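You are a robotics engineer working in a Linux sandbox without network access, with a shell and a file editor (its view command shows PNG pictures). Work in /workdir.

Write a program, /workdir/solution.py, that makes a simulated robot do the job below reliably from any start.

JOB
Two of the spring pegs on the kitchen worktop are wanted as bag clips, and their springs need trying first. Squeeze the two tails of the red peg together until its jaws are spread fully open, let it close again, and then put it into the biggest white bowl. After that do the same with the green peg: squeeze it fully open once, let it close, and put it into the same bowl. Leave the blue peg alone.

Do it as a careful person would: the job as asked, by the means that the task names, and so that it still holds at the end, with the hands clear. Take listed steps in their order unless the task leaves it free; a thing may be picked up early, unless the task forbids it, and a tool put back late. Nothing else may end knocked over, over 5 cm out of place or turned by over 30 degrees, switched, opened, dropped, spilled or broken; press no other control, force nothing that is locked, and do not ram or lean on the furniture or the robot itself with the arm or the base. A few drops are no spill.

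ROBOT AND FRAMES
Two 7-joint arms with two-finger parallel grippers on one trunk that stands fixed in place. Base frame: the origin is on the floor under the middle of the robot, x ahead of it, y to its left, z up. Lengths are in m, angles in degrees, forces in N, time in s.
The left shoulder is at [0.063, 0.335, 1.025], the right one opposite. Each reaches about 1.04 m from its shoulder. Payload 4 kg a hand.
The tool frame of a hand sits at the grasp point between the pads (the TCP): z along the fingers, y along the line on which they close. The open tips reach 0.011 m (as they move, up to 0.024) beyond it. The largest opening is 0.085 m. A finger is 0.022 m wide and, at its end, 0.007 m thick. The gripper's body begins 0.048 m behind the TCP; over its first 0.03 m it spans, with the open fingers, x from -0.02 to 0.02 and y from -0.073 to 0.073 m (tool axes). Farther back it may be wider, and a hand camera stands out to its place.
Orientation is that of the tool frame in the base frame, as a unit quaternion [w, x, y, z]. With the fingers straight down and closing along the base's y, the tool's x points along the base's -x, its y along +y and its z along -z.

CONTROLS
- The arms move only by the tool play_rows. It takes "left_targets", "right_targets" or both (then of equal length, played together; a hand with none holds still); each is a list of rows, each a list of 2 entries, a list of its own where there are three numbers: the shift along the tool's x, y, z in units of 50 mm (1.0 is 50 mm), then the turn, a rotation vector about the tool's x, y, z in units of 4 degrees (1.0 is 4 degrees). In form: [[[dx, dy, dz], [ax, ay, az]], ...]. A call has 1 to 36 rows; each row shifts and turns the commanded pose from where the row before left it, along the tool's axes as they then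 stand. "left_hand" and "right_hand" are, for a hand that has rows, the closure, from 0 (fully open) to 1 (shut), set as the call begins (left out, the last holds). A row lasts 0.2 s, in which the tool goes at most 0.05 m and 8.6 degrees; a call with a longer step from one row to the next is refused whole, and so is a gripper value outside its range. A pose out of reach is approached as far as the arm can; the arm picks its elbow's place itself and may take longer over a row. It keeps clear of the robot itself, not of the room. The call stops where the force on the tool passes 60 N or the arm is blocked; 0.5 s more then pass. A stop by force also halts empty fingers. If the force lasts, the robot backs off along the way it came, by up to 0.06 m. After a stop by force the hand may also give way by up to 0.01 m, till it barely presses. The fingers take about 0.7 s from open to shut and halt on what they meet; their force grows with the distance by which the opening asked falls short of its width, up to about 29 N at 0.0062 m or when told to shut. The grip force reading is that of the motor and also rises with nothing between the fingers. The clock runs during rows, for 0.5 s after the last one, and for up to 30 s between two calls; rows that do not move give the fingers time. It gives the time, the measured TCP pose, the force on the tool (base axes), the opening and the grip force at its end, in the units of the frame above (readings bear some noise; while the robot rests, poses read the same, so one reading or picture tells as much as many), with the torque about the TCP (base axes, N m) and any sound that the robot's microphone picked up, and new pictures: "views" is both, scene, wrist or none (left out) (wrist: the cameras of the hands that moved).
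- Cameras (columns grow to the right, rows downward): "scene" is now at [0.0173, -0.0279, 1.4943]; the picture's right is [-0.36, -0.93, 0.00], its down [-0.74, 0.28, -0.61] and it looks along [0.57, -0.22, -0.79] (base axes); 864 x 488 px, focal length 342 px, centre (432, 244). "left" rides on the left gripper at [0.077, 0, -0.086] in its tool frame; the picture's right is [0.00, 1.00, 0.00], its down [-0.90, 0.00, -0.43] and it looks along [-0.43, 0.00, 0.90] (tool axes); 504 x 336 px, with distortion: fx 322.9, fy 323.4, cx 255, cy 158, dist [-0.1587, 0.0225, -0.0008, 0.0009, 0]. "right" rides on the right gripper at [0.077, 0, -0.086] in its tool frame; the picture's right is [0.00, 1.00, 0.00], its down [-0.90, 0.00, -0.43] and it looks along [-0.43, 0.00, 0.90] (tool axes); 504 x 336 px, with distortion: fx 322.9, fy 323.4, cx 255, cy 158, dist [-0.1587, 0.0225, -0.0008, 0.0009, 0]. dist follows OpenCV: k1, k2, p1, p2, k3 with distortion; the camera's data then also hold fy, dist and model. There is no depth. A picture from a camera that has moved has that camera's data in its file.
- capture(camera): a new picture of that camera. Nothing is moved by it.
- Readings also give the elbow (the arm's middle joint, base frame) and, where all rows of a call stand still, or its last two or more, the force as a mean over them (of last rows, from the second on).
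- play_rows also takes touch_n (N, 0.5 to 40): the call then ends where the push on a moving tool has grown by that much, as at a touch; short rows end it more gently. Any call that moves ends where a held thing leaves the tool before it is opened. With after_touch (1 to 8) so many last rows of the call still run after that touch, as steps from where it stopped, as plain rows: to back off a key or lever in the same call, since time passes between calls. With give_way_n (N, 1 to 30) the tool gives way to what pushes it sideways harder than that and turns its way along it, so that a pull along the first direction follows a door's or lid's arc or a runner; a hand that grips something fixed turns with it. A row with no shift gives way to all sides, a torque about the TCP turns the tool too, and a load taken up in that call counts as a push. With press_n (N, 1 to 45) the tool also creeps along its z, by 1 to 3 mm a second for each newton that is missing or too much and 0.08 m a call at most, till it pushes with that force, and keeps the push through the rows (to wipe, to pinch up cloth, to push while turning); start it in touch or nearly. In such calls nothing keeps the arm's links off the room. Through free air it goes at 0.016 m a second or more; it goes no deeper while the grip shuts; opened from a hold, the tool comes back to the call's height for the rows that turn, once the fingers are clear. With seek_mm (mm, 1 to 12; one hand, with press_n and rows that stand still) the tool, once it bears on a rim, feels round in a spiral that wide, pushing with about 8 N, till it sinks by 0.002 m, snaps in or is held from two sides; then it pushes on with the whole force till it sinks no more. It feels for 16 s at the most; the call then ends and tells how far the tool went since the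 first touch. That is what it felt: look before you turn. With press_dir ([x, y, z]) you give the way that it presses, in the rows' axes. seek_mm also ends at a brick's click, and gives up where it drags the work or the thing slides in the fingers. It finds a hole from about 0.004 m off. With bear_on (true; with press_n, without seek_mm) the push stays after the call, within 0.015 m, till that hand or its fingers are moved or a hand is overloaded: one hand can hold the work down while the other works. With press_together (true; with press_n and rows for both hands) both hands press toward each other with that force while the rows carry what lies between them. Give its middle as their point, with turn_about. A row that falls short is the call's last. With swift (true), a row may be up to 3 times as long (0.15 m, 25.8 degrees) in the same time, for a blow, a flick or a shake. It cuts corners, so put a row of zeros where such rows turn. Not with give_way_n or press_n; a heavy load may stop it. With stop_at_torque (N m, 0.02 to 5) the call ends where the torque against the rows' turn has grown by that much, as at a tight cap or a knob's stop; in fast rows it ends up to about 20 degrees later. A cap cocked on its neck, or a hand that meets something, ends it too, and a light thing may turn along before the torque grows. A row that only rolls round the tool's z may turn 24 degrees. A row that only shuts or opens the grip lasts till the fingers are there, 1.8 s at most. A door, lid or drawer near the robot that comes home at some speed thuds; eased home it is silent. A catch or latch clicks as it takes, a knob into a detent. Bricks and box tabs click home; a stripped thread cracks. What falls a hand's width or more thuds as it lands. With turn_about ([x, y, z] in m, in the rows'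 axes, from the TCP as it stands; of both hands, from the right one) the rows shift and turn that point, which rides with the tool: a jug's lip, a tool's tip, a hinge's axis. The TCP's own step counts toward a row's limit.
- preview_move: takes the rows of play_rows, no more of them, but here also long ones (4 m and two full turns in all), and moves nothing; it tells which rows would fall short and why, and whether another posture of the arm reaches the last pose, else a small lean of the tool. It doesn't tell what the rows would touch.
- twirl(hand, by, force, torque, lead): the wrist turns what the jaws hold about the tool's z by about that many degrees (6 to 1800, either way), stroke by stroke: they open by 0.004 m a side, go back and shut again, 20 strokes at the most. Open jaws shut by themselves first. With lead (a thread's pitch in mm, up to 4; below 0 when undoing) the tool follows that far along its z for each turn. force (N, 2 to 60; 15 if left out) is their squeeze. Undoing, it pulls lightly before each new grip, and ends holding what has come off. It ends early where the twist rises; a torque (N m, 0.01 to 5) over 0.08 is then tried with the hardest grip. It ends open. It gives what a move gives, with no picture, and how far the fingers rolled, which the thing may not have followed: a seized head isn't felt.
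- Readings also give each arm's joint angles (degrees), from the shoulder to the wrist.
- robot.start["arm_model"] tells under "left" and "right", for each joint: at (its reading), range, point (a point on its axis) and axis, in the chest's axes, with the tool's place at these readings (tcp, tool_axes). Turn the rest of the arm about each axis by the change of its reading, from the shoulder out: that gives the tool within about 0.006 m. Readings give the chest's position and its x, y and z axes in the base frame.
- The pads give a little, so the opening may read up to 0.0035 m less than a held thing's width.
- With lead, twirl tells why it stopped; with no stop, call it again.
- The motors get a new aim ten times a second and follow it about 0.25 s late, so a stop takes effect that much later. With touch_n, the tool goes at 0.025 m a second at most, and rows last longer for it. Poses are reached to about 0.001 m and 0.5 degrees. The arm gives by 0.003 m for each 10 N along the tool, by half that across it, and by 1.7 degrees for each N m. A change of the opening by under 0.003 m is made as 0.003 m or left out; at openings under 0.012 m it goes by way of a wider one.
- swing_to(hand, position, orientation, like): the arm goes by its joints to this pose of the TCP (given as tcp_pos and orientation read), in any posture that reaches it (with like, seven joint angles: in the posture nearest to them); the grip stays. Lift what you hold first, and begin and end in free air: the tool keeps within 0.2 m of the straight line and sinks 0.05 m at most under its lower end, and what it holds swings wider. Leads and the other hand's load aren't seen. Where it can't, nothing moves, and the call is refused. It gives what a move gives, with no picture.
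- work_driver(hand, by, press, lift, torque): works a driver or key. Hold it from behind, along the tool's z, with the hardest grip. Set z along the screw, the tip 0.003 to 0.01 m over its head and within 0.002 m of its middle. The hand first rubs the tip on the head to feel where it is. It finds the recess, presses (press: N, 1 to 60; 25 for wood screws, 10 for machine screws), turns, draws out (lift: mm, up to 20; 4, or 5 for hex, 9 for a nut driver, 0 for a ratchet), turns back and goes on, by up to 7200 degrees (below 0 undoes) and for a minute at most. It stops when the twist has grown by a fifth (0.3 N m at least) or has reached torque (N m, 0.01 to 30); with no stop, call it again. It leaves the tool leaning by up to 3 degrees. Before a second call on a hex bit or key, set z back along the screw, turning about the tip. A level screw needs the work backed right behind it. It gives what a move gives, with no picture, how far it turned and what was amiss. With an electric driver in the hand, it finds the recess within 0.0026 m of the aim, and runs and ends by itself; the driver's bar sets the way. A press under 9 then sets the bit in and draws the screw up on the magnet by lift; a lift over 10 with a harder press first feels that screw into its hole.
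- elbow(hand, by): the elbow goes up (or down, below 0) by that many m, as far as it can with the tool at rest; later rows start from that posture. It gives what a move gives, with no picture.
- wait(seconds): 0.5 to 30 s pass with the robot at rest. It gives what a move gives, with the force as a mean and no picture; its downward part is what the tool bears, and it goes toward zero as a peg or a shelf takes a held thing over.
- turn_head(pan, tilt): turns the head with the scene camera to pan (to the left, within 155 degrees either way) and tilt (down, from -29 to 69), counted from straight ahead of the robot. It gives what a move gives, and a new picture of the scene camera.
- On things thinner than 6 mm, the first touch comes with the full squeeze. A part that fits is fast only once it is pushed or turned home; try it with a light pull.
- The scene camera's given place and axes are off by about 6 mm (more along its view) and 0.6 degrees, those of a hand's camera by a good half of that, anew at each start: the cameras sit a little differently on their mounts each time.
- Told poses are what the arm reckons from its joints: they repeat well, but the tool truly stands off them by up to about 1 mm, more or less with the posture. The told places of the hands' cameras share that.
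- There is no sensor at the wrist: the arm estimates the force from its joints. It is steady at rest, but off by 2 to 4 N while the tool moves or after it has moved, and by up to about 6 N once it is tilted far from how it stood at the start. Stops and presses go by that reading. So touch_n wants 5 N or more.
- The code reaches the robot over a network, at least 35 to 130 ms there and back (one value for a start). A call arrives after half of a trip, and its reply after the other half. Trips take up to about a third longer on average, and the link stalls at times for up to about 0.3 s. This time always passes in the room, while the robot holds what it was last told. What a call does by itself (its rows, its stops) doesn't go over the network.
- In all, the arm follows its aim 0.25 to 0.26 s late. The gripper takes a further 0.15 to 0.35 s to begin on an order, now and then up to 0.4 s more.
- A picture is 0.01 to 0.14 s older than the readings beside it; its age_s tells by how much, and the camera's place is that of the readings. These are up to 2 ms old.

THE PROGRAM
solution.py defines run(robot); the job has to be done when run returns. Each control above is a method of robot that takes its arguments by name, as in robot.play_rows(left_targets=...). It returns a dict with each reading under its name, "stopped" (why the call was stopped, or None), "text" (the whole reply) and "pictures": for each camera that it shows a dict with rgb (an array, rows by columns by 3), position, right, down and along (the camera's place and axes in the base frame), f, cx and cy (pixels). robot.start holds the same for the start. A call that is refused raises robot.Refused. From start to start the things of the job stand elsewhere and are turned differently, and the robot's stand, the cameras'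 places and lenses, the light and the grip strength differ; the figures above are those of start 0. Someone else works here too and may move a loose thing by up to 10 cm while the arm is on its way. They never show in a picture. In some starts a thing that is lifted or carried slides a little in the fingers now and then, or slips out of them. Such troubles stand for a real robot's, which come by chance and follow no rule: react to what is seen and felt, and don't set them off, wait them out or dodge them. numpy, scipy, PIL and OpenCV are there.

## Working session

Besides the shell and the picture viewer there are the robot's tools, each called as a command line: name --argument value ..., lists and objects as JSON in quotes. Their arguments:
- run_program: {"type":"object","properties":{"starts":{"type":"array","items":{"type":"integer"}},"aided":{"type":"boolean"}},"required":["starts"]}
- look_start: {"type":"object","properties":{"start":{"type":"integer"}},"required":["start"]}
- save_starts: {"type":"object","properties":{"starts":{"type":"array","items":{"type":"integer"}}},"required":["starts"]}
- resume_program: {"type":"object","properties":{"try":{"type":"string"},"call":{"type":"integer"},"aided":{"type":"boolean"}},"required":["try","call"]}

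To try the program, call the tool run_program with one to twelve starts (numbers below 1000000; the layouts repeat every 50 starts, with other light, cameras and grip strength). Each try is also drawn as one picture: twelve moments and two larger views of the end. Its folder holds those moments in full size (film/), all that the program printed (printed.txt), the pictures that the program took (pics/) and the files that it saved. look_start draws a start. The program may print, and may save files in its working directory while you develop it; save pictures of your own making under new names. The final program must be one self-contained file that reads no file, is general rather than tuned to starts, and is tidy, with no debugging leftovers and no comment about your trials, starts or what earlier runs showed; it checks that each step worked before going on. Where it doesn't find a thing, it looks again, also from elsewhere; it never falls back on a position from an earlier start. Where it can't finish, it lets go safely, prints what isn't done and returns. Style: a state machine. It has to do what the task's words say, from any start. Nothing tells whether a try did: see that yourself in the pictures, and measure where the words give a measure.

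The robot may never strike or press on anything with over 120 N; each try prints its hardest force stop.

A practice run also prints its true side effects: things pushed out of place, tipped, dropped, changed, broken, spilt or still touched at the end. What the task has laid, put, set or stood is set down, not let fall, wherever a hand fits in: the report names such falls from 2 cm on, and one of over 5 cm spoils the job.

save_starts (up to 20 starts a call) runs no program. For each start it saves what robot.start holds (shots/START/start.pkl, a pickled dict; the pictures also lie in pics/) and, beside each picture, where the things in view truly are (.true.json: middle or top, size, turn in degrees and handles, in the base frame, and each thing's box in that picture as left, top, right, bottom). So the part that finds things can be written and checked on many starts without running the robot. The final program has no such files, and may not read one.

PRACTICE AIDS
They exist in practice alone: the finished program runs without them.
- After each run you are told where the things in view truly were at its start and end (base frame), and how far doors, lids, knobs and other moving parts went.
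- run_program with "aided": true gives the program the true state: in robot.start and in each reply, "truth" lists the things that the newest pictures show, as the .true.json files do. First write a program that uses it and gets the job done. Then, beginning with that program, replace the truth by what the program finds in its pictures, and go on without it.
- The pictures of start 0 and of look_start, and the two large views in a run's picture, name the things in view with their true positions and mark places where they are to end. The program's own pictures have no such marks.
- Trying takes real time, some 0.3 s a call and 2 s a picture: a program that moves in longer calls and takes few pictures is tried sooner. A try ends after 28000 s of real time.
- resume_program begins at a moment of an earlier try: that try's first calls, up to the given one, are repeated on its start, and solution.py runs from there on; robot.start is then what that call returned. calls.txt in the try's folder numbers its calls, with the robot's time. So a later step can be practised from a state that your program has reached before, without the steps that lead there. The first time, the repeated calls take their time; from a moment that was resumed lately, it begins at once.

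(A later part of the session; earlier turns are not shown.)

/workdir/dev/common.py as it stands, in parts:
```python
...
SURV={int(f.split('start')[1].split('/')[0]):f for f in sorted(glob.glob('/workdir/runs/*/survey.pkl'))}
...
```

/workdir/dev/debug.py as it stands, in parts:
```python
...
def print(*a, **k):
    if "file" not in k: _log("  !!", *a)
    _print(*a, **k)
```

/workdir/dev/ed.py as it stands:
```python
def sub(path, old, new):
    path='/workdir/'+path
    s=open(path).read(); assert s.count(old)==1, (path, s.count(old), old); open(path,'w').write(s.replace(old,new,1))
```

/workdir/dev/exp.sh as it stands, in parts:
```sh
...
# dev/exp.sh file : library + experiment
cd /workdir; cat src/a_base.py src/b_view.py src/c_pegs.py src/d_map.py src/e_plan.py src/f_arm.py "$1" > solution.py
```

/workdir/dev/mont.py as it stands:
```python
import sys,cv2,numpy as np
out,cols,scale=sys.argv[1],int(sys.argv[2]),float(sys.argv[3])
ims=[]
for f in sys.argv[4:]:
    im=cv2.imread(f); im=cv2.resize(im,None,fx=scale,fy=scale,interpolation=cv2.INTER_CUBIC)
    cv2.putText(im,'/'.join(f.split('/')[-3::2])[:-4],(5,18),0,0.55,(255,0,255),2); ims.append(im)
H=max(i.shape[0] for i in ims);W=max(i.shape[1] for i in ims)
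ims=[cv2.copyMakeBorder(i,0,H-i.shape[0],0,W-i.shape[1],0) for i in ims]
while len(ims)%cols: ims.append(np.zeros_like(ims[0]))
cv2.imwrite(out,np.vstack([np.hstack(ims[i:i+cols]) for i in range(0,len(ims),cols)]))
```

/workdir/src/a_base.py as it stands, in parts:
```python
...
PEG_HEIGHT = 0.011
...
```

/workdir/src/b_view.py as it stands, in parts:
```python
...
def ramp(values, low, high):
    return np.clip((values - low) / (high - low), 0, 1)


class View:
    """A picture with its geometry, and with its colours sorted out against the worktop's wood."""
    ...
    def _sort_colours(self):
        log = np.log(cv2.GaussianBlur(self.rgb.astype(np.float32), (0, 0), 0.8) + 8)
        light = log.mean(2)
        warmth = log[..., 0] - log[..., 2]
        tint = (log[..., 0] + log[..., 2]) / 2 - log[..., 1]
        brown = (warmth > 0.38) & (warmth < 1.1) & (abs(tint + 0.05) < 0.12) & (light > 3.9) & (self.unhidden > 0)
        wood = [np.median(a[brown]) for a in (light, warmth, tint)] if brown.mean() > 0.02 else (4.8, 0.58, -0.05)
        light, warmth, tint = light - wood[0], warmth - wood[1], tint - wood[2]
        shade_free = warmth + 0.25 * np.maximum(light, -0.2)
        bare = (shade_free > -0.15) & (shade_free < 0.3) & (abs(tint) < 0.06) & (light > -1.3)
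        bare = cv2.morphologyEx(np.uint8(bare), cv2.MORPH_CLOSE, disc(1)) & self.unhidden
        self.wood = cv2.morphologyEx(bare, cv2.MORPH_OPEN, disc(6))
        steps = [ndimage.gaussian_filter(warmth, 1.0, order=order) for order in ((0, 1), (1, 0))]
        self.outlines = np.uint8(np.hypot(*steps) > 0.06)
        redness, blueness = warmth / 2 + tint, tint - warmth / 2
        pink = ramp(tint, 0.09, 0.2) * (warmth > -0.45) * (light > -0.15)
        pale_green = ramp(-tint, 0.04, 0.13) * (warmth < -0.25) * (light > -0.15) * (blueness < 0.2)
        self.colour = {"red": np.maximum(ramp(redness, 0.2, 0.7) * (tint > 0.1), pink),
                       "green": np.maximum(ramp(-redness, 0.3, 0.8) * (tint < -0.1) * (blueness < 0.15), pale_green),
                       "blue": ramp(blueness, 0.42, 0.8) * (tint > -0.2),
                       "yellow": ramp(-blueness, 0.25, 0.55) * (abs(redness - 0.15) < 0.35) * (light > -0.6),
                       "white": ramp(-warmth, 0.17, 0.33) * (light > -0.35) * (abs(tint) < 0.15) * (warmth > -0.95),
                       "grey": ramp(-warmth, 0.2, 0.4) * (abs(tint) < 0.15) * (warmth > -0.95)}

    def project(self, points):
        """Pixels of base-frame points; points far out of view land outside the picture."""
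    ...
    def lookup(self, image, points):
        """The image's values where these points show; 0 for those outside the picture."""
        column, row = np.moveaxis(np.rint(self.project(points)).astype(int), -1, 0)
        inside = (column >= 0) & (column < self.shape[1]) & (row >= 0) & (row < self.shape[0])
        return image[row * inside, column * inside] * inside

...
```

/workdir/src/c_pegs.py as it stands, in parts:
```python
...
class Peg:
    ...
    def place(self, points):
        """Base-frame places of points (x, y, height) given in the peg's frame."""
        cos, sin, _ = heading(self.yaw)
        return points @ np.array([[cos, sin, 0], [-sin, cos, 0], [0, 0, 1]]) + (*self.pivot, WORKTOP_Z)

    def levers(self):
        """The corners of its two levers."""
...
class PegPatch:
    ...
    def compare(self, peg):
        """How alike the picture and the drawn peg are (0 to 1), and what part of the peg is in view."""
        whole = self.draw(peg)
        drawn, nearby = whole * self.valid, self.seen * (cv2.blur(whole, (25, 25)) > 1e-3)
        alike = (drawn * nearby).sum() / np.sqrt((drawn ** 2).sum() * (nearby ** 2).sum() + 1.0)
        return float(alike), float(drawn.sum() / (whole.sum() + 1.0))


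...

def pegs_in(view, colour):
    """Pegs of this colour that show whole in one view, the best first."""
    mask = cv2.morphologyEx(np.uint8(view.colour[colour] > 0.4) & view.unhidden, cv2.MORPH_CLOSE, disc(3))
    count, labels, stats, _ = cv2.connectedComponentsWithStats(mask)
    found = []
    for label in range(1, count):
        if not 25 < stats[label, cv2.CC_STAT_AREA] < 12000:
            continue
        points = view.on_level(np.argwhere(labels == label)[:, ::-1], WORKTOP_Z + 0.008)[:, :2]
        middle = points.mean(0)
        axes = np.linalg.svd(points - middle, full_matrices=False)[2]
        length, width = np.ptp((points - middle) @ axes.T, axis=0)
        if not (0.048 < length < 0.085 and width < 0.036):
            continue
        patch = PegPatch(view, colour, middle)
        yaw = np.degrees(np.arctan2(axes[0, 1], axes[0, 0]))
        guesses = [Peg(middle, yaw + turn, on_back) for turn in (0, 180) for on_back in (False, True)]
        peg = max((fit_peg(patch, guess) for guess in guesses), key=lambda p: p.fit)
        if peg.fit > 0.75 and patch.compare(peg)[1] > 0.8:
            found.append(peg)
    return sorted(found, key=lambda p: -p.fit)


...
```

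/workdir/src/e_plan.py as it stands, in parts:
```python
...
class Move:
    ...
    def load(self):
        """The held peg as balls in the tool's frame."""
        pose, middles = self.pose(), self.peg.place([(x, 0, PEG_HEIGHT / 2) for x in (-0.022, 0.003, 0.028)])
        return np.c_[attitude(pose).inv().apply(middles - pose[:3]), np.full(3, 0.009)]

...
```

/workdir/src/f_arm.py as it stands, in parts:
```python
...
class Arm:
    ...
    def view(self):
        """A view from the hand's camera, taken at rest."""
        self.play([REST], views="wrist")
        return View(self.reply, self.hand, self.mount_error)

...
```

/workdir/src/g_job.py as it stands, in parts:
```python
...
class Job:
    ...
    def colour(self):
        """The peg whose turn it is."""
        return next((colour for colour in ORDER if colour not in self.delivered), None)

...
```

run_program --starts '[42,48,455,2626,88,3030]'

```text
start 42: the program ran to its end; ended at 260 s after 135 calls; force stops 0; side effects: none; picture: runs/048_start42/film.png
truly, at the start (base frame, m): first peg lever middle [0.527, 0.106, 0.915], turned to -0.0 degrees (shut 0.0, open 24.0); clothes peg middle [0.527, 0.117, 0.915], turned 6.0 degrees; noodle bowl middle [0.596, -0.223, 0.946], turned -165.0 degrees; fifth peg lever middle [0.614, 0.052, 0.915], turned to -0.0 degrees (shut 0.0, open 24.0); clothes peg middle [0.603, 0.051, 0.915], turned 103.0 degrees; dipping dish middle [0.58, 0.2, 0.927], turned 180.0 degrees; fourth peg lever middle [0.541, -0.025, 0.915], turned to -0.0 degrees (shut 0.0, open 24.0); dipping sauce bottle lid middle [0.7, 0.2, 1.073], turned -90.0 degrees; clothes peg middle [0.539, -0.036, 0.915], turned 180.0 degrees; dish sponge middle [0.545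, 0.35, 0.925]; dipping sauce bottle middle [0.7, 0.2, 0.994], turned -90.0 degrees
truly, at the end (base frame, m): first peg lever middle [0.597, -0.228, 0.919], turned to -0.0 degrees (shut 0.0, open 24.0); clothes peg middle [0.595, -0.218, 0.919], turned 21.0 degrees; noodle bowl middle [0.596, -0.223, 0.946], turned -165.0 degrees; fifth peg lever middle [0.599, -0.221, 0.93], turned to -0.0 degrees (shut 0.0, open 24.0); clothes peg middle [0.593, -0.23, 0.93], turned -40.0 degrees; dish sponge middle [0.545, 0.35, 0.925]; green scouring sponge middle [0.545, 0.53, 0.922]; mango cube middle [0.612, -0.413, 0.925], turned -171.0 degrees; mango cube middle [0.613, -0.448, 0.925], turned -176.0 degrees; mango plate middle [0.63, -0.43, 0.919], turned 171.0 degrees; mango cube middle [0.649, -0.449, 0.925], turned 180.0 degrees; mango cube middle [0.65, -0.412, 0.925], turned -169.0 degrees; dipping dish middle [0.58, 0.2, 0.927], turned 180.0 degrees; dipping sauce bottle lid middle [0.7, 0.2, 1.073], turned -90.0 degrees
truly, parts that move: first peg lever turns from 0 (shut) to 24 (open) degrees: -0 at the start, -0 to 24 on the way, -0 at the end; fifth peg lever turns from 0 (shut) to 24 (open) degrees: -0 at the start, -0 to 24 on the way, -0 at the end; fourth peg lever turns from 0 (shut) to 24 (open) degrees: -0 at the start, -0 to -0 on the way, -0 at the end; steamer switch slides from 0 (shut) to 2 (open) mm: -0 at the start, -0 to -0 on the way, -0 at the end; blender speed dial turns from 0 (shut) to 120 (open) degrees: 0 at the start, 0 to 0 on the way, 0 at the end; blender drive turns from 0 (shut) to 180 (open) degrees: -0 at the start, -0 to -0 on the way, -0 at the end
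Trouble: the right arm was stopped: stopped in row 9 (right hand): the held thing left the tool; the commanded pose is now the measured one

start 48: the program ran to its end; ended at 222 s after 119 calls; force stops 0; side effects: none; picture: runs/048_start48/film.png
truly, at the start (base frame, m): first peg lever middle [0.725, 0.208, 0.915], turned to -0.0 degrees (shut 0.0, open 24.0); clothes peg middle [0.727, 0.198, 0.915], turned -156.0 degrees; noodle bowl middle [0.704, -0.067, 0.946], turned 89.0 degrees; fifth peg lever middle [0.785, 0.155, 0.915], turned to -0.0 degrees (shut 0.0, open 24.0); clothes peg middle [0.794, 0.15, 0.915], turned -110.0 degrees; dipping dish middle [0.63, 0.3, 0.927], turned 180.0 degrees; fourth peg lever middle [0.591, 0.075, 0.915], turned to -0.0 degrees (shut 0.0, open 24.0); clothes peg middle [0.589, 0.064, 0.915], turned 180.0 degrees; dish sponge middle [0.595, 0.45, 0.925]; dipping sauce bottle lid middle [0.75, 0.3, 1.073], turned -90.0 degrees; dipping sauce bottle middle [0.75, 0.3, 0.994], turned -90.0 degrees; mango cube middle [0.662, -0.314, 0.925], turned -171.0 degrees
truly, at the end (base frame, m): first peg lever middle [0.708, -0.063, 0.919], turned to -0.0 degrees (shut 0.0, open 24.0); clothes peg middle [0.706, -0.073, 0.919], turned 179.0 degrees; noodle bowl middle [0.704, -0.067, 0.946], turned 89.0 degrees; fifth peg lever middle [0.699, -0.07, 0.93], turned to -0.0 degrees (shut 0.0, open 24.0); clothes peg middle [0.708, -0.063, 0.93], turned -40.0 degrees; dish sponge middle [0.595, 0.45, 0.925]; dipping dish middle [0.63, 0.3, 0.927], turned 180.0 degrees; green scouring sponge middle [0.595, 0.63, 0.922]; mango cube middle [0.663, -0.349, 0.925], turned -176.0 degrees; mango cube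 middle [0.662, -0.314, 0.925], turned -171.0 degrees; dipping sauce bottle lid middle [0.75, 0.3, 1.073], turned -90.0 degrees; mango plate middle [0.68, -0.33, 0.919], turned 171.0 degrees; mango cube middle [0.699, -0.349, 0.925], turned 180.0 degrees
truly, parts that move: first peg lever turns from 0 (shut) to 24 (open) degrees: -0 at the start, -0 to 24 on the way, -0 at the end; fifth peg lever turns from 0 (shut) to 24 (open) degrees: -0 at the start, -0 to 24 on the way, -0 at the end; fourth peg lever turns from 0 (shut) to 24 (open) degrees: -0 at the start, -0 to -0 on the way, -0 at the end; steamer switch slides from 0 (shut) to 2 (open) mm: -0 at the start, -0 to -0 on the way, -0 at the end; blender speed dial turns from 0 (shut) to 120 (open) degrees: 0 at the start, 0 to 0 on the way, 0 at the end; blender drive turns from 0 (shut) to 180 (open) degrees: -0 at the start, -0 to -0 on the way, -0 at the end

start 455: the program ran to its end; ended at 294 s after 162 calls; force stops 0; side effects: none; picture: runs/048_start455/film.png
truly, at the start (base frame, m): first peg lever middle [0.89, -0.133, 0.915], turned to -0.0 degrees (shut 0.0, open 24.0); clothes peg middle [0.892, -0.143, 0.915], turned -163.0 degrees; noodle bowl middle [0.671, -0.203, 0.946], turned 23.0 degrees; fifth peg lever middle [0.722, 0.145, 0.915], turned to -0.0 degrees (shut 0.0, open 24.0); clothes peg middle [0.724, 0.135, 0.915], turned -157.0 degrees; clothes peg middle [0.589, -0.036, 0.915], turned 180.0 degrees; fourth peg lever middle [0.591, -0.025, 0.915], turned to -0.0 degrees (shut 0.0, open 24.0); dipping dish middle [0.63, 0.2, 0.927], turned 180.0 degrees; mango cube middle [0.662, -0.414, 0.925], turned -171.0 degrees; dipping sauce bottle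 lid middle [0.75, 0.2, 1.073], turned -90.0 degrees; mango cube middle [0.663, -0.449, 0.925], turned -176.0 degrees; dish sponge middle [0.595, 0.35, 0.925]; mango plate middle [0.68, -0.43, 0.919], turned 171.0 degrees; mango cube middle [0.7, -0.412, 0.925], turned -169.0 degrees; mango cube middle [0.699, -0.449, 0.925], turned 180.0 degrees
truly, at the end (base frame, m): first peg lever middle [0.666, -0.204, 0.919], turned to -0.0 degrees (shut 0.0, open 24.0); clothes peg middle [0.676, -0.208, 0.919], turned -101.0 degrees; noodle bowl middle [0.671, -0.203, 0.946], turned 23.0 degrees; fifth peg lever middle [0.67, -0.209, 0.93], turned to -0.0 degrees (shut 0.0, open 24.0); clothes peg middle [0.668, -0.199, 0.93], turned -179.0 degrees; dish sponge middle [0.595, 0.35, 0.925]; green scouring sponge middle [0.595, 0.53, 0.922]; mango cube middle [0.662, -0.414, 0.925], turned -171.0 degrees; mango cube middle [0.663, -0.449, 0.925], turned -176.0 degrees; mango plate middle [0.68, -0.43, 0.919], turned 171.0 degrees; mango cube middle [0.699, -0.449, 0.925], turned 180.0 degrees; mango cube middle [0.7, -0.412, 0.925], turned -169.0 degrees
truly, parts that move: first peg lever turns from 0 (shut) to 24 (open) degrees: -0 at the start, -0 to 24 on the way, -0 at the end; fifth peg lever turns from 0 (shut) to 24 (open) degrees: -0 at the start, -0 to 24 on the way, -0 at the end; fourth peg lever turns from 0 (shut) to 24 (open) degrees: -0 at the start, -0 to -0 on the way, -0 at the end; steamer switch slides from 0 (shut) to 2 (open) mm: -0 at the start, -0 to -0 on the way, -0 at the end; blender speed dial turns from 0 (shut) to 120 (open) degrees: 0 at the start, 0 to 0 on the way, 0 at the end; blender drive turns from 0 (shut) to 180 (open) degrees: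 -0 at the start, -0 to -0 on the way, -0 at the end
Trouble: the green peg is no longer in the hand

start 2626: the program ran to its end; ended at 305 s after 165 calls; force stops 0; side effects: none; picture: runs/048_start2626/film.png
truly, at the start (base frame, m): first peg lever middle [0.793, 0.031, 0.915], turned to -0.0 degrees (shut 0.0, open 24.0); clothes peg middle [0.784, 0.037, 0.915], turned 65.0 degrees; noodle bowl middle [0.652, -0.158, 0.946], turned 12.0 degrees; fifth peg lever middle [0.707, 0.278, 0.915], turned to -0.0 degrees (shut 0.0, open 24.0); clothes peg middle [0.696, 0.28, 0.915], turned 94.0 degrees; clothes peg middle [0.589, 0.014, 0.915], turned -180.0 degrees; fourth peg lever middle [0.591, 0.025, 0.915], turned to -0.0 degrees (shut 0.0, open 24.0); dipping dish middle [0.63, 0.25, 0.927], turned -180.0 degrees; dish sponge middle [0.595, 0.4, 0.925]; dipping sauce bottle lid middle [0.75, 0.25, 1.073], turned -90.0 degrees
truly, at the end (base frame, m): noodle bowl middle [0.676, -0.204, 0.946], turned 12.0 degrees; fifth peg lever middle [0.671, -0.201, 0.93], turned to -0.0 degrees (shut 0.0, open 24.0); clothes peg middle [0.681, -0.205, 0.93], turned 60.0 degrees; dish sponge middle [0.595, 0.4, 0.925]; green scouring sponge middle [0.595, 0.58, 0.922]; mango cube middle [0.663, -0.398, 0.925], turned -176.0 degrees; mango cube middle [0.662, -0.363, 0.925], turned -171.0 degrees; dipping dish middle [0.63, 0.25, 0.927], turned -180.0 degrees; mango plate middle [0.68, -0.38, 0.919], turned 171.0 degrees; mango cube middle [0.699, -0.399, 0.925], turned 180.0 degrees; mango cube middle [0.7, -0.362, 0.925], turned -169.0 degrees
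truly, parts that move: first peg lever turns from 0 (shut) to 24 (open) degrees: -0 at the start, -0 to 24 on the way, -0 at the end; fifth peg lever turns from 0 (shut) to 24 (open) degrees: -0 at the start, -0 to 24 on the way, -0 at the end; fourth peg lever turns from 0 (shut) to 24 (open) degrees: -0 at the start, -0 to -0 on the way, -0 at the end; steamer switch slides from 0 (shut) to 2 (open) mm: -0 at the start, -0 to -0 on the way, -0 at the end; blender speed dial turns from 0 (shut) to 120 (open) degrees: 0 at the start, 0 to 0 on the way, 0 at the end; blender drive turns from 0 (shut) to 180 (open) degrees: -0 at the start, -0 to -0 on the way, -0 at the end
Trouble: the right arm was stopped: stopped in row 12 (right hand): the held thing left the tool; the commanded pose is now the measured one

start 88: the program ran to its end; ended at 222 s after 116 calls; force stops 0; side effects: none; picture: runs/048_start88/film.png
truly, at the start (base frame, m): clothes peg middle [0.759, 0.239, 0.915], turned 83.0 degrees; noodle bowl middle [0.589, -0.153, 0.946], turned 167.0 degrees; fifth peg lever middle [0.482, 0.307, 0.915], turned to -0.0 degrees (shut 0.0, open 24.0); clothes peg middle [0.493, 0.307, 0.915], turned -79.0 degrees; dipping dish middle [0.58, 0.25, 0.927], turned 180.0 degrees; dish sponge middle [0.545, 0.4, 0.925]; clothes peg middle [0.539, 0.014, 0.915], turned 180.0 degrees; fourth peg lever middle [0.541, 0.025, 0.915], turned to -0.0 degrees (shut 0.0, open 24.0); dipping sauce bottle lid middle [0.7, 0.25, 1.073], turned -90.0 degrees; dipping sauce bottle middle [0.7, 0.25, 0.994], turned -90.0 degrees; green scouring sponge middle [0.545, 0.58, 0.922]
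truly, at the end (base frame, m): first peg lever middle [0.583, -0.155, 0.919], turned to -0.0 degrees (shut 0.0, open 24.0); clothes peg middle [0.591, -0.148, 0.919], turned -39.0 degrees; noodle bowl middle [0.589, -0.153, 0.946], turned 167.0 degrees; fifth peg lever middle [0.593, -0.151, 0.93], turned to -0.0 degrees (shut 0.0, open 24.0); clothes peg middle [0.583, -0.151, 0.93], turned 100.0 degrees; dish sponge middle [0.545, 0.4, 0.925]; green scouring sponge middle [0.545, 0.58, 0.922]; mango cube middle [0.613, -0.398, 0.925], turned -176.0 degrees; mango cube middle [0.612, -0.363, 0.925], turned -171.0 degrees; mango plate middle [0.63, -0.38, 0.919], turned 171.0 degrees; mango cube middle [0.649, -0.399, 0.925], turned 180.0 degrees; dipping dish middle [0.58, 0.25, 0.927], turned 180.0 degrees; mango cube middle [0.65, -0.362, 0.925], turned -169.0 degrees; dipping sauce bottle lid middle [0.7, 0.25, 1.073], turned -90.0 degrees; dipping sauce bottle middle [0.7, 0.25, 0.994], turned -90.0 degrees
truly, parts that move: fifth peg lever turns from 0 (shut) to 24 (open) degrees: -0 at the start, -0 to 24 on the way, -0 at the end; fourth peg lever turns from 0 (shut) to 24 (open) degrees: -0 at the start, -0 to -0 on the way, -0 at the end; first peg lever turns from 0 (shut) to 24 (open) degrees: -0 at the start, -0 to 24 on the way, -0 at the end; steamer switch slides from 0 (shut) to 2 (open) mm: -0 at the start, -0 to -0 on the way, -0 at the end; blender speed dial turns from 0 (shut) to 120 (open) degrees: 0 at the start, 0 to 0 on the way, 0 at the end; blender drive turns from 0 (shut) to 180 (open) degrees: -0 at the start, -0 to -0 on the way, -0 at the end

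start 3030: the program ran to its end; ended at 300 s after 158 calls; force stops 0; side effects: none; picture: runs/048_start3030/film.png
truly, at the start (base frame, m): first peg lever middle [0.812, 0.2, 0.915], turned to -0.0 degrees (shut 0.0, open 24.0); clothes peg middle [0.817, 0.19, 0.915], turned -145.0 degrees; noodle bowl middle [0.58, -0.117, 0.946], turned -26.0 degrees; fifth peg lever middle [0.514, 0.313, 0.915], turned to -0.0 degrees (shut 0.0, open 24.0); clothes peg middle [0.503, 0.313, 0.915], turned 98.0 degrees; clothes peg middle [0.539, 0.014, 0.915], turned 180.0 degrees; fourth peg lever middle [0.541, 0.025, 0.915], turned to -0.0 degrees (shut 0.0, open 24.0); dish sponge middle [0.545, 0.4, 0.925]; dipping dish middle [0.58, 0.25, 0.927], turned 180.0 degrees; dipping sauce bottle lid middle [0.7, 0.25, 1.073], turned -90.0 degrees; dipping sauce bottle middle [0.7, 0.25, 0.994], turned -90.0 degrees; green scouring sponge middle [0.545, 0.58, 0.922]
truly, at the end (base frame, m): first peg lever middle [0.584, -0.12, 0.919], turned to -0.0 degrees (shut 0.0, open 24.0); clothes peg middle [0.574, -0.116, 0.919], turned 80.0 degrees; noodle bowl middle [0.58, -0.117, 0.946], turned -26.0 degrees; fifth peg lever middle [0.582, -0.111, 0.93], turned to -0.0 degrees (shut 0.0, open 24.0); clothes peg middle [0.583, -0.121, 0.93], turned -161.0 degrees; dish sponge middle [0.545, 0.4, 0.925]; green scouring sponge middle [0.545, 0.58, 0.922]; mango cube middle [0.613, -0.398, 0.925], turned -176.0 degrees; mango cube middle [0.612, -0.363, 0.925], turned -171.0 degrees; mango plate middle [0.63, -0.38, 0.919], turned 171.0 degrees; dipping dish middle [0.58, 0.25, 0.927], turned 180.0 degrees; mango cube middle [0.649, -0.399,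 0.925], turned 180.0 degrees; mango cube middle [0.65, -0.362, 0.925], turned -169.0 degrees; dipping sauce bottle lid middle [0.7, 0.25, 1.073], turned -90.0 degrees; dipping sauce bottle middle [0.7, 0.25, 0.994], turned -90.0 degrees
truly, parts that move: first peg lever turns from 0 (shut) to 24 (open) degrees: -0 at the start, -0 to 24 on the way, -0 at the end; fifth peg lever turns from 0 (shut) to 24 (open) degrees: -0 at the start, -0 to 24 on the way, -0 at the end; fourth peg lever turns from 0 (shut) to 24 (open) degrees: -0 at the start, -0 to -0 on the way, -0 at the end; steamer switch slides from 0 (shut) to 2 (open) mm: -0 at the start, -0 to -0 on the way, -0 at the end; blender speed dial turns from 0 (shut) to 120 (open) degrees: 0 at the start, 0 to 0 on the way, 0 at the end; blender drive turns from 0 (shut) to 180 (open) degrees: -0 at the start, -0 to -0 on the way, -0 at the end
```

```bash
cd /workdir && python3 dev/brief.py runs/048_* | sed 's/ d[0-9] b([^)]*)//g; s/ lifted \[[^]]*\]//g' | cut -c1-200
```

```text
=== runs/048_start2626 
[14s SURVEY] 
 put_aside l a4 t-82 p40 r0 cl21.7 @0.79,0.03,66 g63.7 aside l a4 t-82 p40 r0 cl29.3 @0.72,0.00,40 d1 
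 squeeze r a34 t0 p20 r0 cl26.7 @0.73,0.00,39 SQ(9.2,17.0,v0.27) 
 put_in_bowl r a-11 t0 p10 r0 cl30.4 @0.73,0.00,41 g14.5 down r a-11 t0 p10 r0 cl8.1 down r a-11 t0 p10 r0 cl7.8 d1 
 squeeze l a36 t0 p0 r-6 cl10.4 @0.70,0.28,94 SQ(9.2,13.2,v0.26) aside l a36 t0 p0 r0 cl29.2 @0.67,0.12,20 d2 
 put_in_bowl r a-11 t0 p10 r0 cl33.7 @0.67,0.12,21 g14.5 down r a-11 t0 p10 r0 cl7.5 !! the right arm was stopped: row 12 (right hand): the held thing left the tool 
[221s SURVEY] 
 put_in_bowl r a-11 t0 p10 r0 cl22.2 @0.71,-0.07,-54 g14.0 down r a-11 t0 p5 r0 cl8.0 d11!
=== runs/048_start3030 
[15s SURVEY] 
 squeeze l a32 t-180 p45 r-6 cl8.8 @0.81,0.19,-145 SQ(9.0,17.6,v0.75) 
 put_aside l a-11 t150 p20 r-6 cl12.2 @0.82,0.19,-146 g13.7 aside l a-11 t180 p20 r0 cl32.5 @0.63,0.12,160 d1 
 put_in_bowl l a-11 t-180 p5 r0 cl33.9 @0.63,0.12,156 g14.4 down l a-11 t-180 p5 r0 cl9.0 d0 
 put_aside l a33 t-180 p30 r0 cl-5.6 @0.91,0.26,153 BACK 
 put_aside l a-11 t-170 p30 r0 cl-5.8 @0.89,0.27,148 BACK LOOK(False,0) 
[162s SURVEY] 
 put_aside l a-11 t-170 p10 r0 cl18.0 @0.51,0.31,98 g14.4 aside l a-11 t-180 p10 r0 cl34.0 @0.63,0.12,160 d1 
 squeeze l a36 t-180 p0 r0 cl29.5 @0.63,0.12,156 SQ(9.0,20.6,v0.87) 
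 put_in_bowl l a-11 t-180 p5 r0 cl33.9 @0.63,0.12,157 g14.4 down l a-11 t-180 p5 r0 cl8.4 d8!
=== runs/048_start42 
[14s SURVEY] 
 squeeze l a33 t0 p25 r0 cl11.7 @0.52,0.11,5 SQ(9.3,10.9,v0.22) 
 put_in_bowl r a-11 t0 p0 r0 cl33.8 @0.53,0.11,6 g14.1 down r a-11 t0 p0 r0 cl7.9 d0 
 squeeze l a36 t-180 p0 r0 cl34.4 @0.61,0.05,103 SQ(9.3,22.7,v0.89) 
 put_in_bowl r a-11 t0 p0 r0 cl33.8 @0.61,0.05,103 g14.1 down r a-11 t0 p0 r0 cl7.2 !! the right arm was stopped: row 9 (right hand): the held thing left the tool 
[173s SURVEY] 
 put_in_bowl r a-11 t0 p0 r0 cl31.3 @0.55,0.03,118 g14.1 down r a-11 t0 p0 r0 cl9.0 d8!
=== runs/048_start455 
[14s SURVEY] 
 squeeze l a25 t150 p50 r0 cl-1.7 @0.89,-0.14,-163 SQ(9.7,25.5,v0.56) aside l a25 t180 p50 r0 cl20.5 @0.74,-0.04,160 d0 
 put_in_bowl r a-11 t-180 p20 r0 cl23.5 @0.74,-0.04,160 g14.0 down r a-11 t-180 p20 r0 cl10.8 d0 
 squeeze l a34 t-180 p15 r6 cl13.5 @0.72,0.14,-154 SQ(10.0,23.0,v0.93) 
 put_aside r a-11 t-150 p40 r0 cl8.9 @0.73,0.14,-159 g14.0 aside r a-11 t-180 p40 r0 cl25.5 @0.68,0.07,160 d1 
 put_in_bowl r a-11 t-180 p20 r0 cl32.2 @0.68,0.07,158 g14.3 !! the green peg is no longer in the hand 
[214s SURVEY] 
 put_in_bowl r a-11 t-180 p25 r0 cl26.1 @0.68,0.11,159 g14.0 down r a-11 t-180 p25 r0 cl9.9 d9!
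=== runs/048_start48 
[15s SURVEY] 
 squeeze l a36 t-180 p0 r0 cl20.4 @0.73,0.20,-156 SQ(9.2,23.1,v0.92) 
 put_in_bowl l a-11 t-180 p20 r0 cl29.5 @0.73,0.20,-156 g14.5 down l a-11 t-180 p20 r0 cl10.4 d0 
 squeeze r a32 t-180 p35 r-6 cl7.1 @0.79,0.15,-109 SQ(8.5,19.9,v0.82) 
 put_aside l a4 t90 p40 r0 cl27.7 @0.79,0.15,-110 g62.1 aside l a4 t90 p40 r0 cl28.7 @0.67,0.18,-60 d2 
 put_in_bowl l a-11 t0 p10 r0 cl33.7 @0.67,0.18,-59 g14.5 down l a-11 t0 p10 r0 cl7.2 d8!
=== runs/048_start88 
[15s SURVEY] 
 put_aside r a-11 t-10 p60 r0 cl6.4 @0.76,0.24,84 g13.2 aside r a-11 t0 p60 r0 cl13.8 @0.62,0.12,20 d2 
 squeeze l a36 t0 p0 r0 cl24.3 @0.62,0.12,21 SQ(8.8,14.4,v0.20) 
 put_in_bowl l a-11 t0 p5 r0 cl33.9 @0.62,0.13,22 g14.9 down l a-11 t0 p5 r0 cl8.0 d1 
 squeeze l a34 t-180 p-20 r0 cl16.1 @0.49,0.31,-78 SQ(9.2,22.6,v0.88) 
 put_in_bowl l a-11 t-180 p15 r0 cl20.3 @0.49,0.31,-79 g14.0 down l a-11 t-180 p15 r0 cl10.6 d8!
```

```bash
cd /workdir && D=runs/048_start3030; ls $D | tr '\n' ' '; grep -n -i -E "room|green" $D/log.txt | cut -c1-260 | head -12; cat dev/debug.py | head -40; ls $D/pics/*.png | xargs -n1 basename | tr '\n' ' '
```

```text
calls.txt film film.png log.txt look01.pkl look05.pkl look06.pkl look09.pkl look10.pkl look11.pkl look14.pkl look15.pkl look16.pkl look17.pkl look19.pkl look22.pkl look23.pkl look24.pkl look28.pkl look29.pkl look32.pkl look33.pkl pics printed.txt solution.py sq12.png sq13.png sq2.png sq20.png sq21.png sq25.png sq26.png sq27.png sq3.png sq30.png sq31.png sq4.png sq7.png sq8.png sur18.png 3:  room True ([0.5797, -0.1167], 0.0856, 0.0726) {'red': '(0.8148,0.1948) yaw -144.9 spr 0.0 fit 6.81', 'green': '(0.9131,0.2568) yaw 153.1 BACK spr 0.0 fit 1.67', 'blue': '(0.5419,0.0177) yaw 179.5 spr 0.0 fit 3.45'}
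61:149s choose green
63:149s approach green
65:  look ok=True surprise=1 bowl [ 0.5797 -0.1167] 0.91 green (0.8913,0.2709) yaw 147.5 BACK spr 0.0 fit 0.82 joints [-171.2, -55.8, -131.4, 39.9, -60.7, 74.1, 49.3]
66:158s choose green
68:158s approach green
70:  look ok=False surprise=0 bowl [ 0.5797 -0.1167] 0.91 green (0.8913,0.2709) yaw 147.5 BACK spr 0.0 fit 0.82 joints [-171.2, -58.3, -129.9, 33.8, -60.2, 74.6, 40.6]
71:162s survey green
73:  room True ([0.5797, -0.1171], 0.0853, 0.0734) {'red': '(0.5796,-0.1194) yaw 79.6 spr 0.0 fit 3.99', 'green': '(0.5091,0.3100) yaw 98.0 spr 0.0 fit 1.46', 'blue': '(0.5414,0.0179) yaw 179.8 spr 0.0 fit 3.78'}
75:204s choose green
77:204s approach green
79:  look ok=True surprise=1 bowl [ 0.5797 -0.1171] 0.88 green (0.5093,0.3121) yaw 99.6 spr 0.0 fit 0.89 joints [-158.1, -23.1, -136.5, 88.7, -26.4, 76.0, 97.8]


import pickle as _pickle, time as _time
_n = [0]
def _peg(p): return p and f"({p.pivot[0]:.4f},{p.pivot[1]:.4f}) yaw {p.yaw:.1f}{' BACK' * p.on_back} spr {p.spread:.1f} fit {p.fit:.2f}"
def _log(*a):
    with open("log.txt", "a") as f: print(*a, file=f)
def DEBUG(job, what, *a):
    if what == "tops":
        job.tops = a; return
    t = max(arm.reply["time"] for arm in job.arms.values())
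    if what == "room":
        r = a[0]; _log("  room", r.complete, r.bowl and (r.bowl.centre.round(4).tolist(), round(float(r.bowl.radius), 4), round(float(r.bowl.height), 4)), {c: _peg(p) for c, p in r.pegs.items()})
        _log("  tops", [(x.centre.round(3).tolist(), round(float(x.fit), 2)) for x in list(r.tops[:2]) + r.tops[2]], "mount", [(x.mount_error * 1e3).round(1).tolist() for x in job.arms.values()])
    elif what == "move":
        m = a[0]; g = m.grip
        _log(f"  {a[1]}: {m.hand} a{g.along*1e3:.0f} t{g.twist:.0f} p{g.pitch} r{g.roll} o{g.opening*1e3:.0f} slant{m.slant} cl{m.clearance*1e3:.1f} worth{m.worth*1e3:.1f}", _peg(m.peg), m.pose().round(3).tolist())
    elif what == "patch":
        _n[0] += 1; p = a[2]
        _log(f"  {a[0]}#{_n[0]} w {job.arm.width:.4f} f {job.arm.reply[job.arm.hand+'_grip_force']} spr {a[1].spread:.1f} fit {a[1].fit:.2f} vis {p.compare(a[1])[1]:.2f} shift {replace(a[1], spread=0).shift_from(job.move.peg)*1e3:.1f}")
        cv2.imwrite(f"sq{_n[0]}.png", np.uint8(np.dstack([(1 - p.valid) * .4, p.draw(a[1]), p.seen]) * 255))
    elif what == "look":
        v, ok, sur, sight = a
        _log(f"  look ok={ok} surprise={sur.sum()} bowl {job.room.bowl.centre.round(4)} {job.room.bowl.fit:.2f}", job.colour, _peg(job.room.pegs.get(job.colour)), "joints", job.arm.reply[job.arm.hand + "_joint angles"])
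        if sur.sum() > 10 or not ok:
            _n[0] += 1; im = v.rgb[..., ::-1].copy()
            for x, y in np.int32(v.project(level(0)[sur])): cv2.circle(im, (int(x), int(y)), 1, (255, 0, 255), -1)
            cv2.imwrite(f"sur{_n[0]}.png", im)
    elif what == "keep":
        _n[0] += 1; r = job.room
        _pickle.dump((job.arm.reply, job.arm.hand, job.arm.mount_error, job.colour, {c: p and p.__dict__ for c, p in r.pegs.items()}, r.bowl.__dict__, np.float16(r.heights), np.packbits(r.worktop)), open(f"look{_n[0]:02d}.pkl", "wb"))
    elif what == "route":
        _log("  route", [np.r_[p[:3].round(2), p[3:].round()].tolist() for p in a[0]])
    elif a:
        _log("  " + what, *[round(float(x), 4) if isinstance(x, float) else x[:60] if isinstance(x, str) else x for x in a])
    else:
        _log(f"{t:.0f}s {what} {job.colour}")
_print = print
def print(*a, **k):
    if "file" not in k: _log("  !!", *a)
000_left.png 000_right.png 000_scene.png 005_left.png 006_left.png 007_left.png 008_left.png 010_left.png 011_left.png 012_left.png 015_right.png 017_right.png 018_right.png 019_right.png 021_right.png 022_right.png 023_right.png 030_left.png 034_left.png 037_left.png 040_left.png 044_left.png 049_left.png 053_left.png 057_left.png 065_left.png 071_left.png 075_left.png 079_left.png 082_left.png 089_left.png 095_left.png 100_left.png 104_left.png 109_left.png 110_left.png 111_left.png 112_left.png 114_left.png 115_left.png 116_left.png 118_right.png 120_right.png 121_right.png 122_right.png 123_right.png 124_right.png 125_right.png 131_left.png 135_left.png 138_left.png 145_left.png 150_left.png 153_left.png 157_left.png 160_left.png 162_left.png 166_left.png 169_left.png 172_left.png 176_left.png 182_left.png 188_left.png 
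```

```bash
cd /workdir && P=runs/048_start3030/pics; mkdir -p dev/keep3030 && cp $P/0{05,06,07,08,10,11,12,15,17,18,19,21,22,23,95}_* $P/100_* dev/keep3030/; python3 dev/mont.py dev/m4.png 3 0.8 $P/005_left.png $P/006_left.png $P/007_left.png $P/011_left.png $P/012_left.png $P/095_left.png; ls dev/*.py | tr '\n' ' '; cat $P/005_left.json | tr -d ' \n' | cut -c1-500; ls -d runs/*/pics | wc -l
```

```text
dev/brief.py dev/calls.py dev/cam.py dev/common.py dev/debug.py dev/e1.py dev/e2.py dev/e3.py dev/e4.py dev/e5.py dev/e6.py dev/e7.py dev/e8.py dev/e9.py dev/ed.py dev/final_043.py dev/lib0.py dev/mont.py dev/study.py dev/t1.py dev/t10.py dev/t11.py dev/t12.py dev/t13.py dev/t14.py dev/t15.py dev/t16.py dev/t17.py dev/t18.py dev/t19.py dev/t2.py dev/t20.py dev/t21.py dev/t3.py dev/t4.py dev/t5.py dev/t6.py dev/t7.py dev/t8.py dev/t9.py dev/x_depth.py {"position":[0.4585,0.3647,1.3134],"right":[-0.1422,-0.9898,0.0084],"down":[-0.8819,0.1229,-0.4551],"along":[0.4495,-0.0721,-0.8904],"f":322.9,"cx":255.0,"cy":158.0,"fy":323.4,"dist":[-0.1587,0.0225,-0.0008,0.0009,0],"model":"radial","age_s":0.079}
13
```

View /workdir/dev/m4.png

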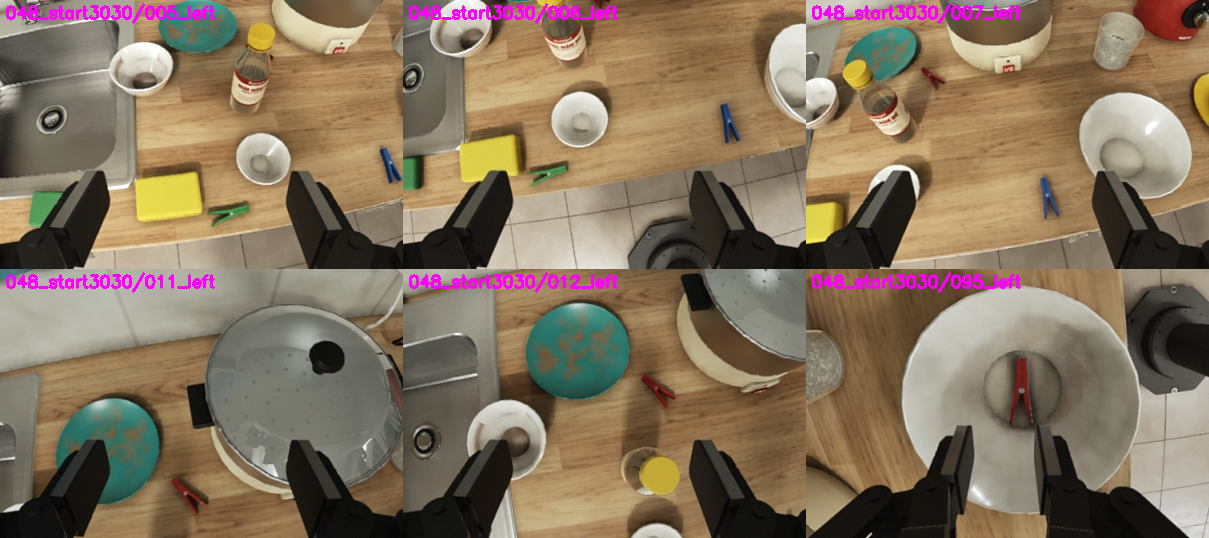

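```bash
cd /workdir && cat dev/common.py | cut -c1-220; ls -d runs/*/pics; ls shots | wc -l; ls runs/*/look*.pkl | wc -l
```

```text
import glob,pickle,sys,time
for f in sorted(glob.glob('/workdir/src/*.py')): exec(compile(open(f).read(),f,'exec'))
sys.path.insert(0,'/workdir/dev')
import study
SURV={int(f.split('start')[1].split('/')[0]):f for f in sorted(glob.glob('/workdir/runs/*/survey.pkl'))}
def load_survey(i,cal=True):
    tr,log=pickle.load(open(SURV[i],'rb')); views=[];errs={}
    for h in SIDE:
        L=[o for k,o in log if k==h]
        e=mount_error([View(o,h) for o in L]) if cal else np.zeros(3); errs[h]=e
        views+=[View(o,h,e) for o in L]
    return views,errs,log
runs/002_start0/pics
runs/046_start1121/pics
runs/046_start1323/pics
runs/046_start44/pics
runs/046_start45/pics
runs/046_start48/pics
runs/047_start48/pics
runs/048_start2626/pics
runs/048_start3030/pics
runs/048_start42/pics
runs/048_start455/pics
runs/048_start48/pics
runs/048_start88/pics
20
1295
```

```bash
cd /workdir && cat >> dev/common.py <<'E'
import json
def DEBUG(*a): pass
def view_from_png(f, width=0.085):
    j=json.load(open(f[:-4]+'.json')); hand='left' if 'left' in f.split('/')[-1] else 'right'
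    j['rgb']=cv2.imread(f)[...,::-1].copy()
    cam=np.array([j['right'],j['down'],j['along']]).T
    loc=np.array([[0,1,0],[-0.9026,0,-0.4305],[-0.4305,0,0.9026]]).T
    R=Rotation.from_matrix(cam@loc.T); x,y,z,w=R.as_quat()
    return View({'pictures':{hand:j},hand+'_orientation':[w,x,y,z],hand+'_tcp_pos':np.array(j['position'])-R.apply([0.077,0,-0.086]),hand+'_width':width},hand)
E
cat > dev/t22.py <<'E'
exec(open('/workdir/dev/common.py').read())
print('surveys',len(SURV))
fs=sorted(glob.glob('/workdir/dev/keep3030/*.png')); ims=[]
for f in fs:
    v=view_from_png(f); ps=pegs_in(v,'green')
    if ps: print(f[-14:],[(p.pivot.round(3).tolist(),p.on_back,round(p.fit,2)) for p in ps])
    if f[-12:-9] in ('007','012','100'):
        ims.append(np.vstack([v.rgb[...,::-1],np.uint8(np.dstack([v.wood*60,v.colour['green']*255,v.wood*60]))]))
cv2.imwrite('/workdir/dev/m5.png',cv2.resize(np.hstack(ims),None,fx=.8,fy=.8))
E
python3 dev/t22.py
```

```text
surveys 11
0/005_left.png [([0.509, 0.314], False, np.float64(0.9))]
0/006_left.png [([0.51, 0.314], False, np.float64(0.89))]
0/011_left.png [([0.912, 0.261], True, np.float64(0.77))]
```

View /workdir/dev/m5.png

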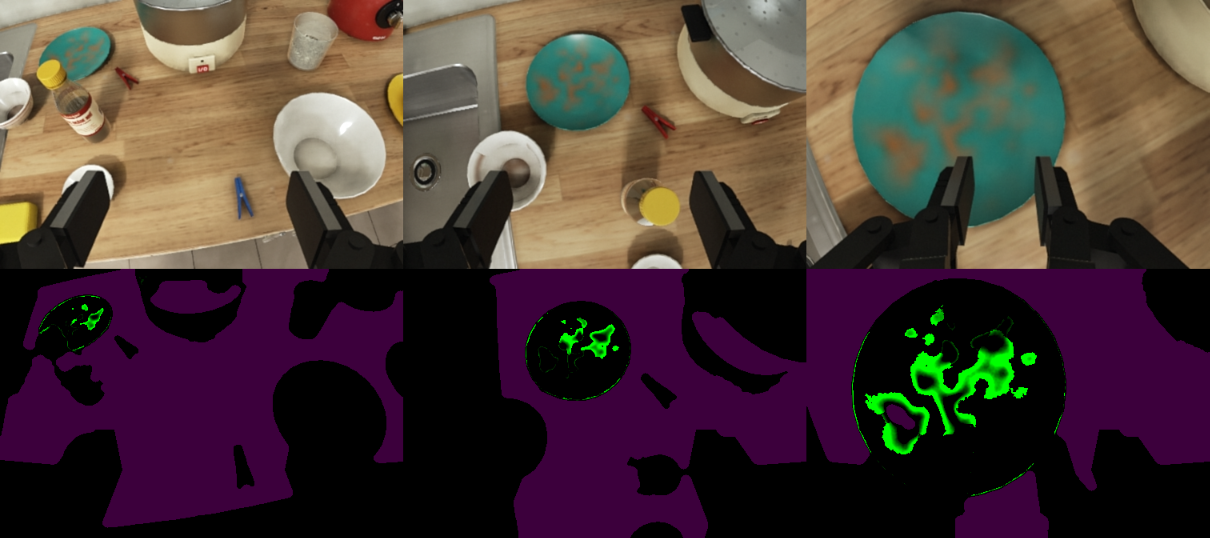

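```bash
cd /workdir && python3 - <<'E'
exec(open('/workdir/dev/ed.py').read())
sub('src/b_view.py','''                       "blue": ramp(''','''                       "teal": ramp(-redness, 0.3, 0.8) * (tint < -0.1) * (blueness >= 0.15),
                       "blue": ramp(''')
E
cat > dev/t23.py <<'E'
exec(open('/workdir/dev/common.py').read())
from multiprocessing import Pool
cv2.setNumThreads(1)
def stats(v):
    out=[]
    for p in pegs_in(v,'green'):
        m=np.zeros(v.shape,np.uint8); cv2.fillConvexPoly(m,cv2.convexHull(np.int32(v.project(p.levers().reshape(-1,3)))),1)
        pts=p.place([(x,y,0.005) for x in np.linspace(-0.035,0.04,8) for y in (-0.02,0.02)])
        out.append((round(p.pivot[0],2),round(p.pivot[1],2),round(float(p.fit),2),round(float(v.lookup(v.colour['teal'],pts).sum()/max(v.lookup(v.unhidden,pts).sum(),1)),2)))
    return out
def one(f):
    if f.endswith('png'): return f,stats(view_from_png(f))
    r,h,e=pickle.load(open(f,'rb'))[:3]; return f,stats(View(r,h,e))
fs=[f for f in glob.glob('/workdir/runs/04*/pics/*.png') if 'scene' not in f]+glob.glob('/workdir/runs/*/look*.pkl')
with Pool() as P: R=P.map(one,fs,8)
A=[(f,)+s for f,ss in R for s in ss]
print(len(fs),len(A)); print(np.histogram([a[4] for a in A],[0,.01,.1,.2,.3,.4,.5,.6,.8,9])[0])
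for a in sorted(A,key=lambda a:-a[4])[:22]: print(a[0][14:],*a[1:])
E
timeout 550 python3 dev/t23.py
```

```text
1886 943
[937   0   0   0   0   0   1   4   1]
048_start3030/pics/011_left.png 0.91 0.26 0.77 0.81
048_start2626/pics/007_left.png 0.97 0.27 0.77 0.72
048_start42/pics/020_right.png 0.92 0.21 0.76 0.72
046_start1323/pics/007_left.png 0.92 0.26 0.8 0.71
046_start1323/pics/009_left.png 0.92 0.26 0.77 0.7
048_start42/pics/017_right.png 0.91 0.21 0.75 0.59
048_start455/pics/100_left.png 0.72 0.14 0.88 0.0
048_start455/pics/165_right.png 0.68 0.11 0.91 0.0
048_start455/pics/102_left.png 0.73 0.14 0.88 0.0
048_start455/pics/143_right.png 0.67 0.07 0.88 0.0
048_start455/pics/155_left.png 0.68 0.11 0.9 0.0
048_start455/pics/163_right.png 0.68 0.1 0.93 0.0
048_start455/pics/018_right.png 0.72 0.14 0.86 0.0
048_start455/pics/153_left.png 0.68 0.11 0.86 0.0
048_start455/pics/000_left.png 0.72 0.14 0.86 0.0
048_start455/pics/008_left.png 0.72 0.14 0.94 0.0
048_start455/pics/137_right.png 0.67 0.07 0.91 0.0
048_start455/pics/118_right.png 0.73 0.14 0.89 0.0
048_start455/pics/019_right.png 0.72 0.14 0.91 0.0
048_start455/pics/106_left.png 0.72 0.14 0.94 0.0
048_start455/pics/128_right.png 0.65 0.07 0.79 0.0
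048_start455/pics/164_right.png 0.68 0.11 0.91 0.0
```

```bash
cd /workdir && python3 - <<'E'
exec(open('/workdir/dev/ed.py').read())
sub('src/c_pegs.py','''def pegs_in(view, colour):''','''def amid_teal(view, peg):
    """Whether there is teal on both sides of it: a stain on a teal plate can look like a green peg."""
    sides = peg.place([[(x, y, PEG_HEIGHT / 2) for x in np.linspace(-0.035, 0.04, 8)] for y in (-0.02, 0.02)])
    return view.lookup(view.colour["teal"], sides).mean(1).min() > 0.15


def pegs_in(view, colour):''')
sub('src/c_pegs.py','if peg.fit > 0.75 and patch.compare(peg)[1] > 0.8:','if peg.fit > 0.75 and patch.compare(peg)[1] > 0.8 and not amid_teal(view, peg):')
E
timeout 550 python3 dev/t23.py | head -4; sed -n 66,86p runs/043_start42/calls.txt | tr '\n' ';'
```

```text
1886 937
[937   0   0   0   0   0   0   0   0]
048_start455/pics/100_left.png 0.72 0.14 0.88 0.0
048_start455/pics/165_right.png 0.68 0.11 0.91 0.0
66 141.2 s play_rows;67 142.5 s play_rows;68 143.3 s play_rows;69 146.4 s play_rows;70 147.7 s play_rows;71 148.5 s play_rows;72 150.0 s play_rows;73 151.4 s play_rows;74 152.3 s play_rows;75 154.7 s play_rows;76 154.9 s preview_move;77 158.2 s play_rows;78 159.4 s play_rows;79 161.3 s play_rows;80 162.7 s play_rows;81 164.3 s play_rows;82 167.0 s play_rows;83 168.4 s play_rows;84 170.2 s play_rows;85 172.0 s play_rows;86 175.2 s play_rows;
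```

```bash
cd /workdir && cat > solution.py <<'E'
def run(robot):
    s = robot.start
    print(s["left_tcp_pos"], s["left_orientation"], s["left_force"], s["left_width"], s["stopped"])
    robot.capture(camera="left")
    robot.turn_head(pan=15, tilt=45)
E
```

```text
(no output)
```

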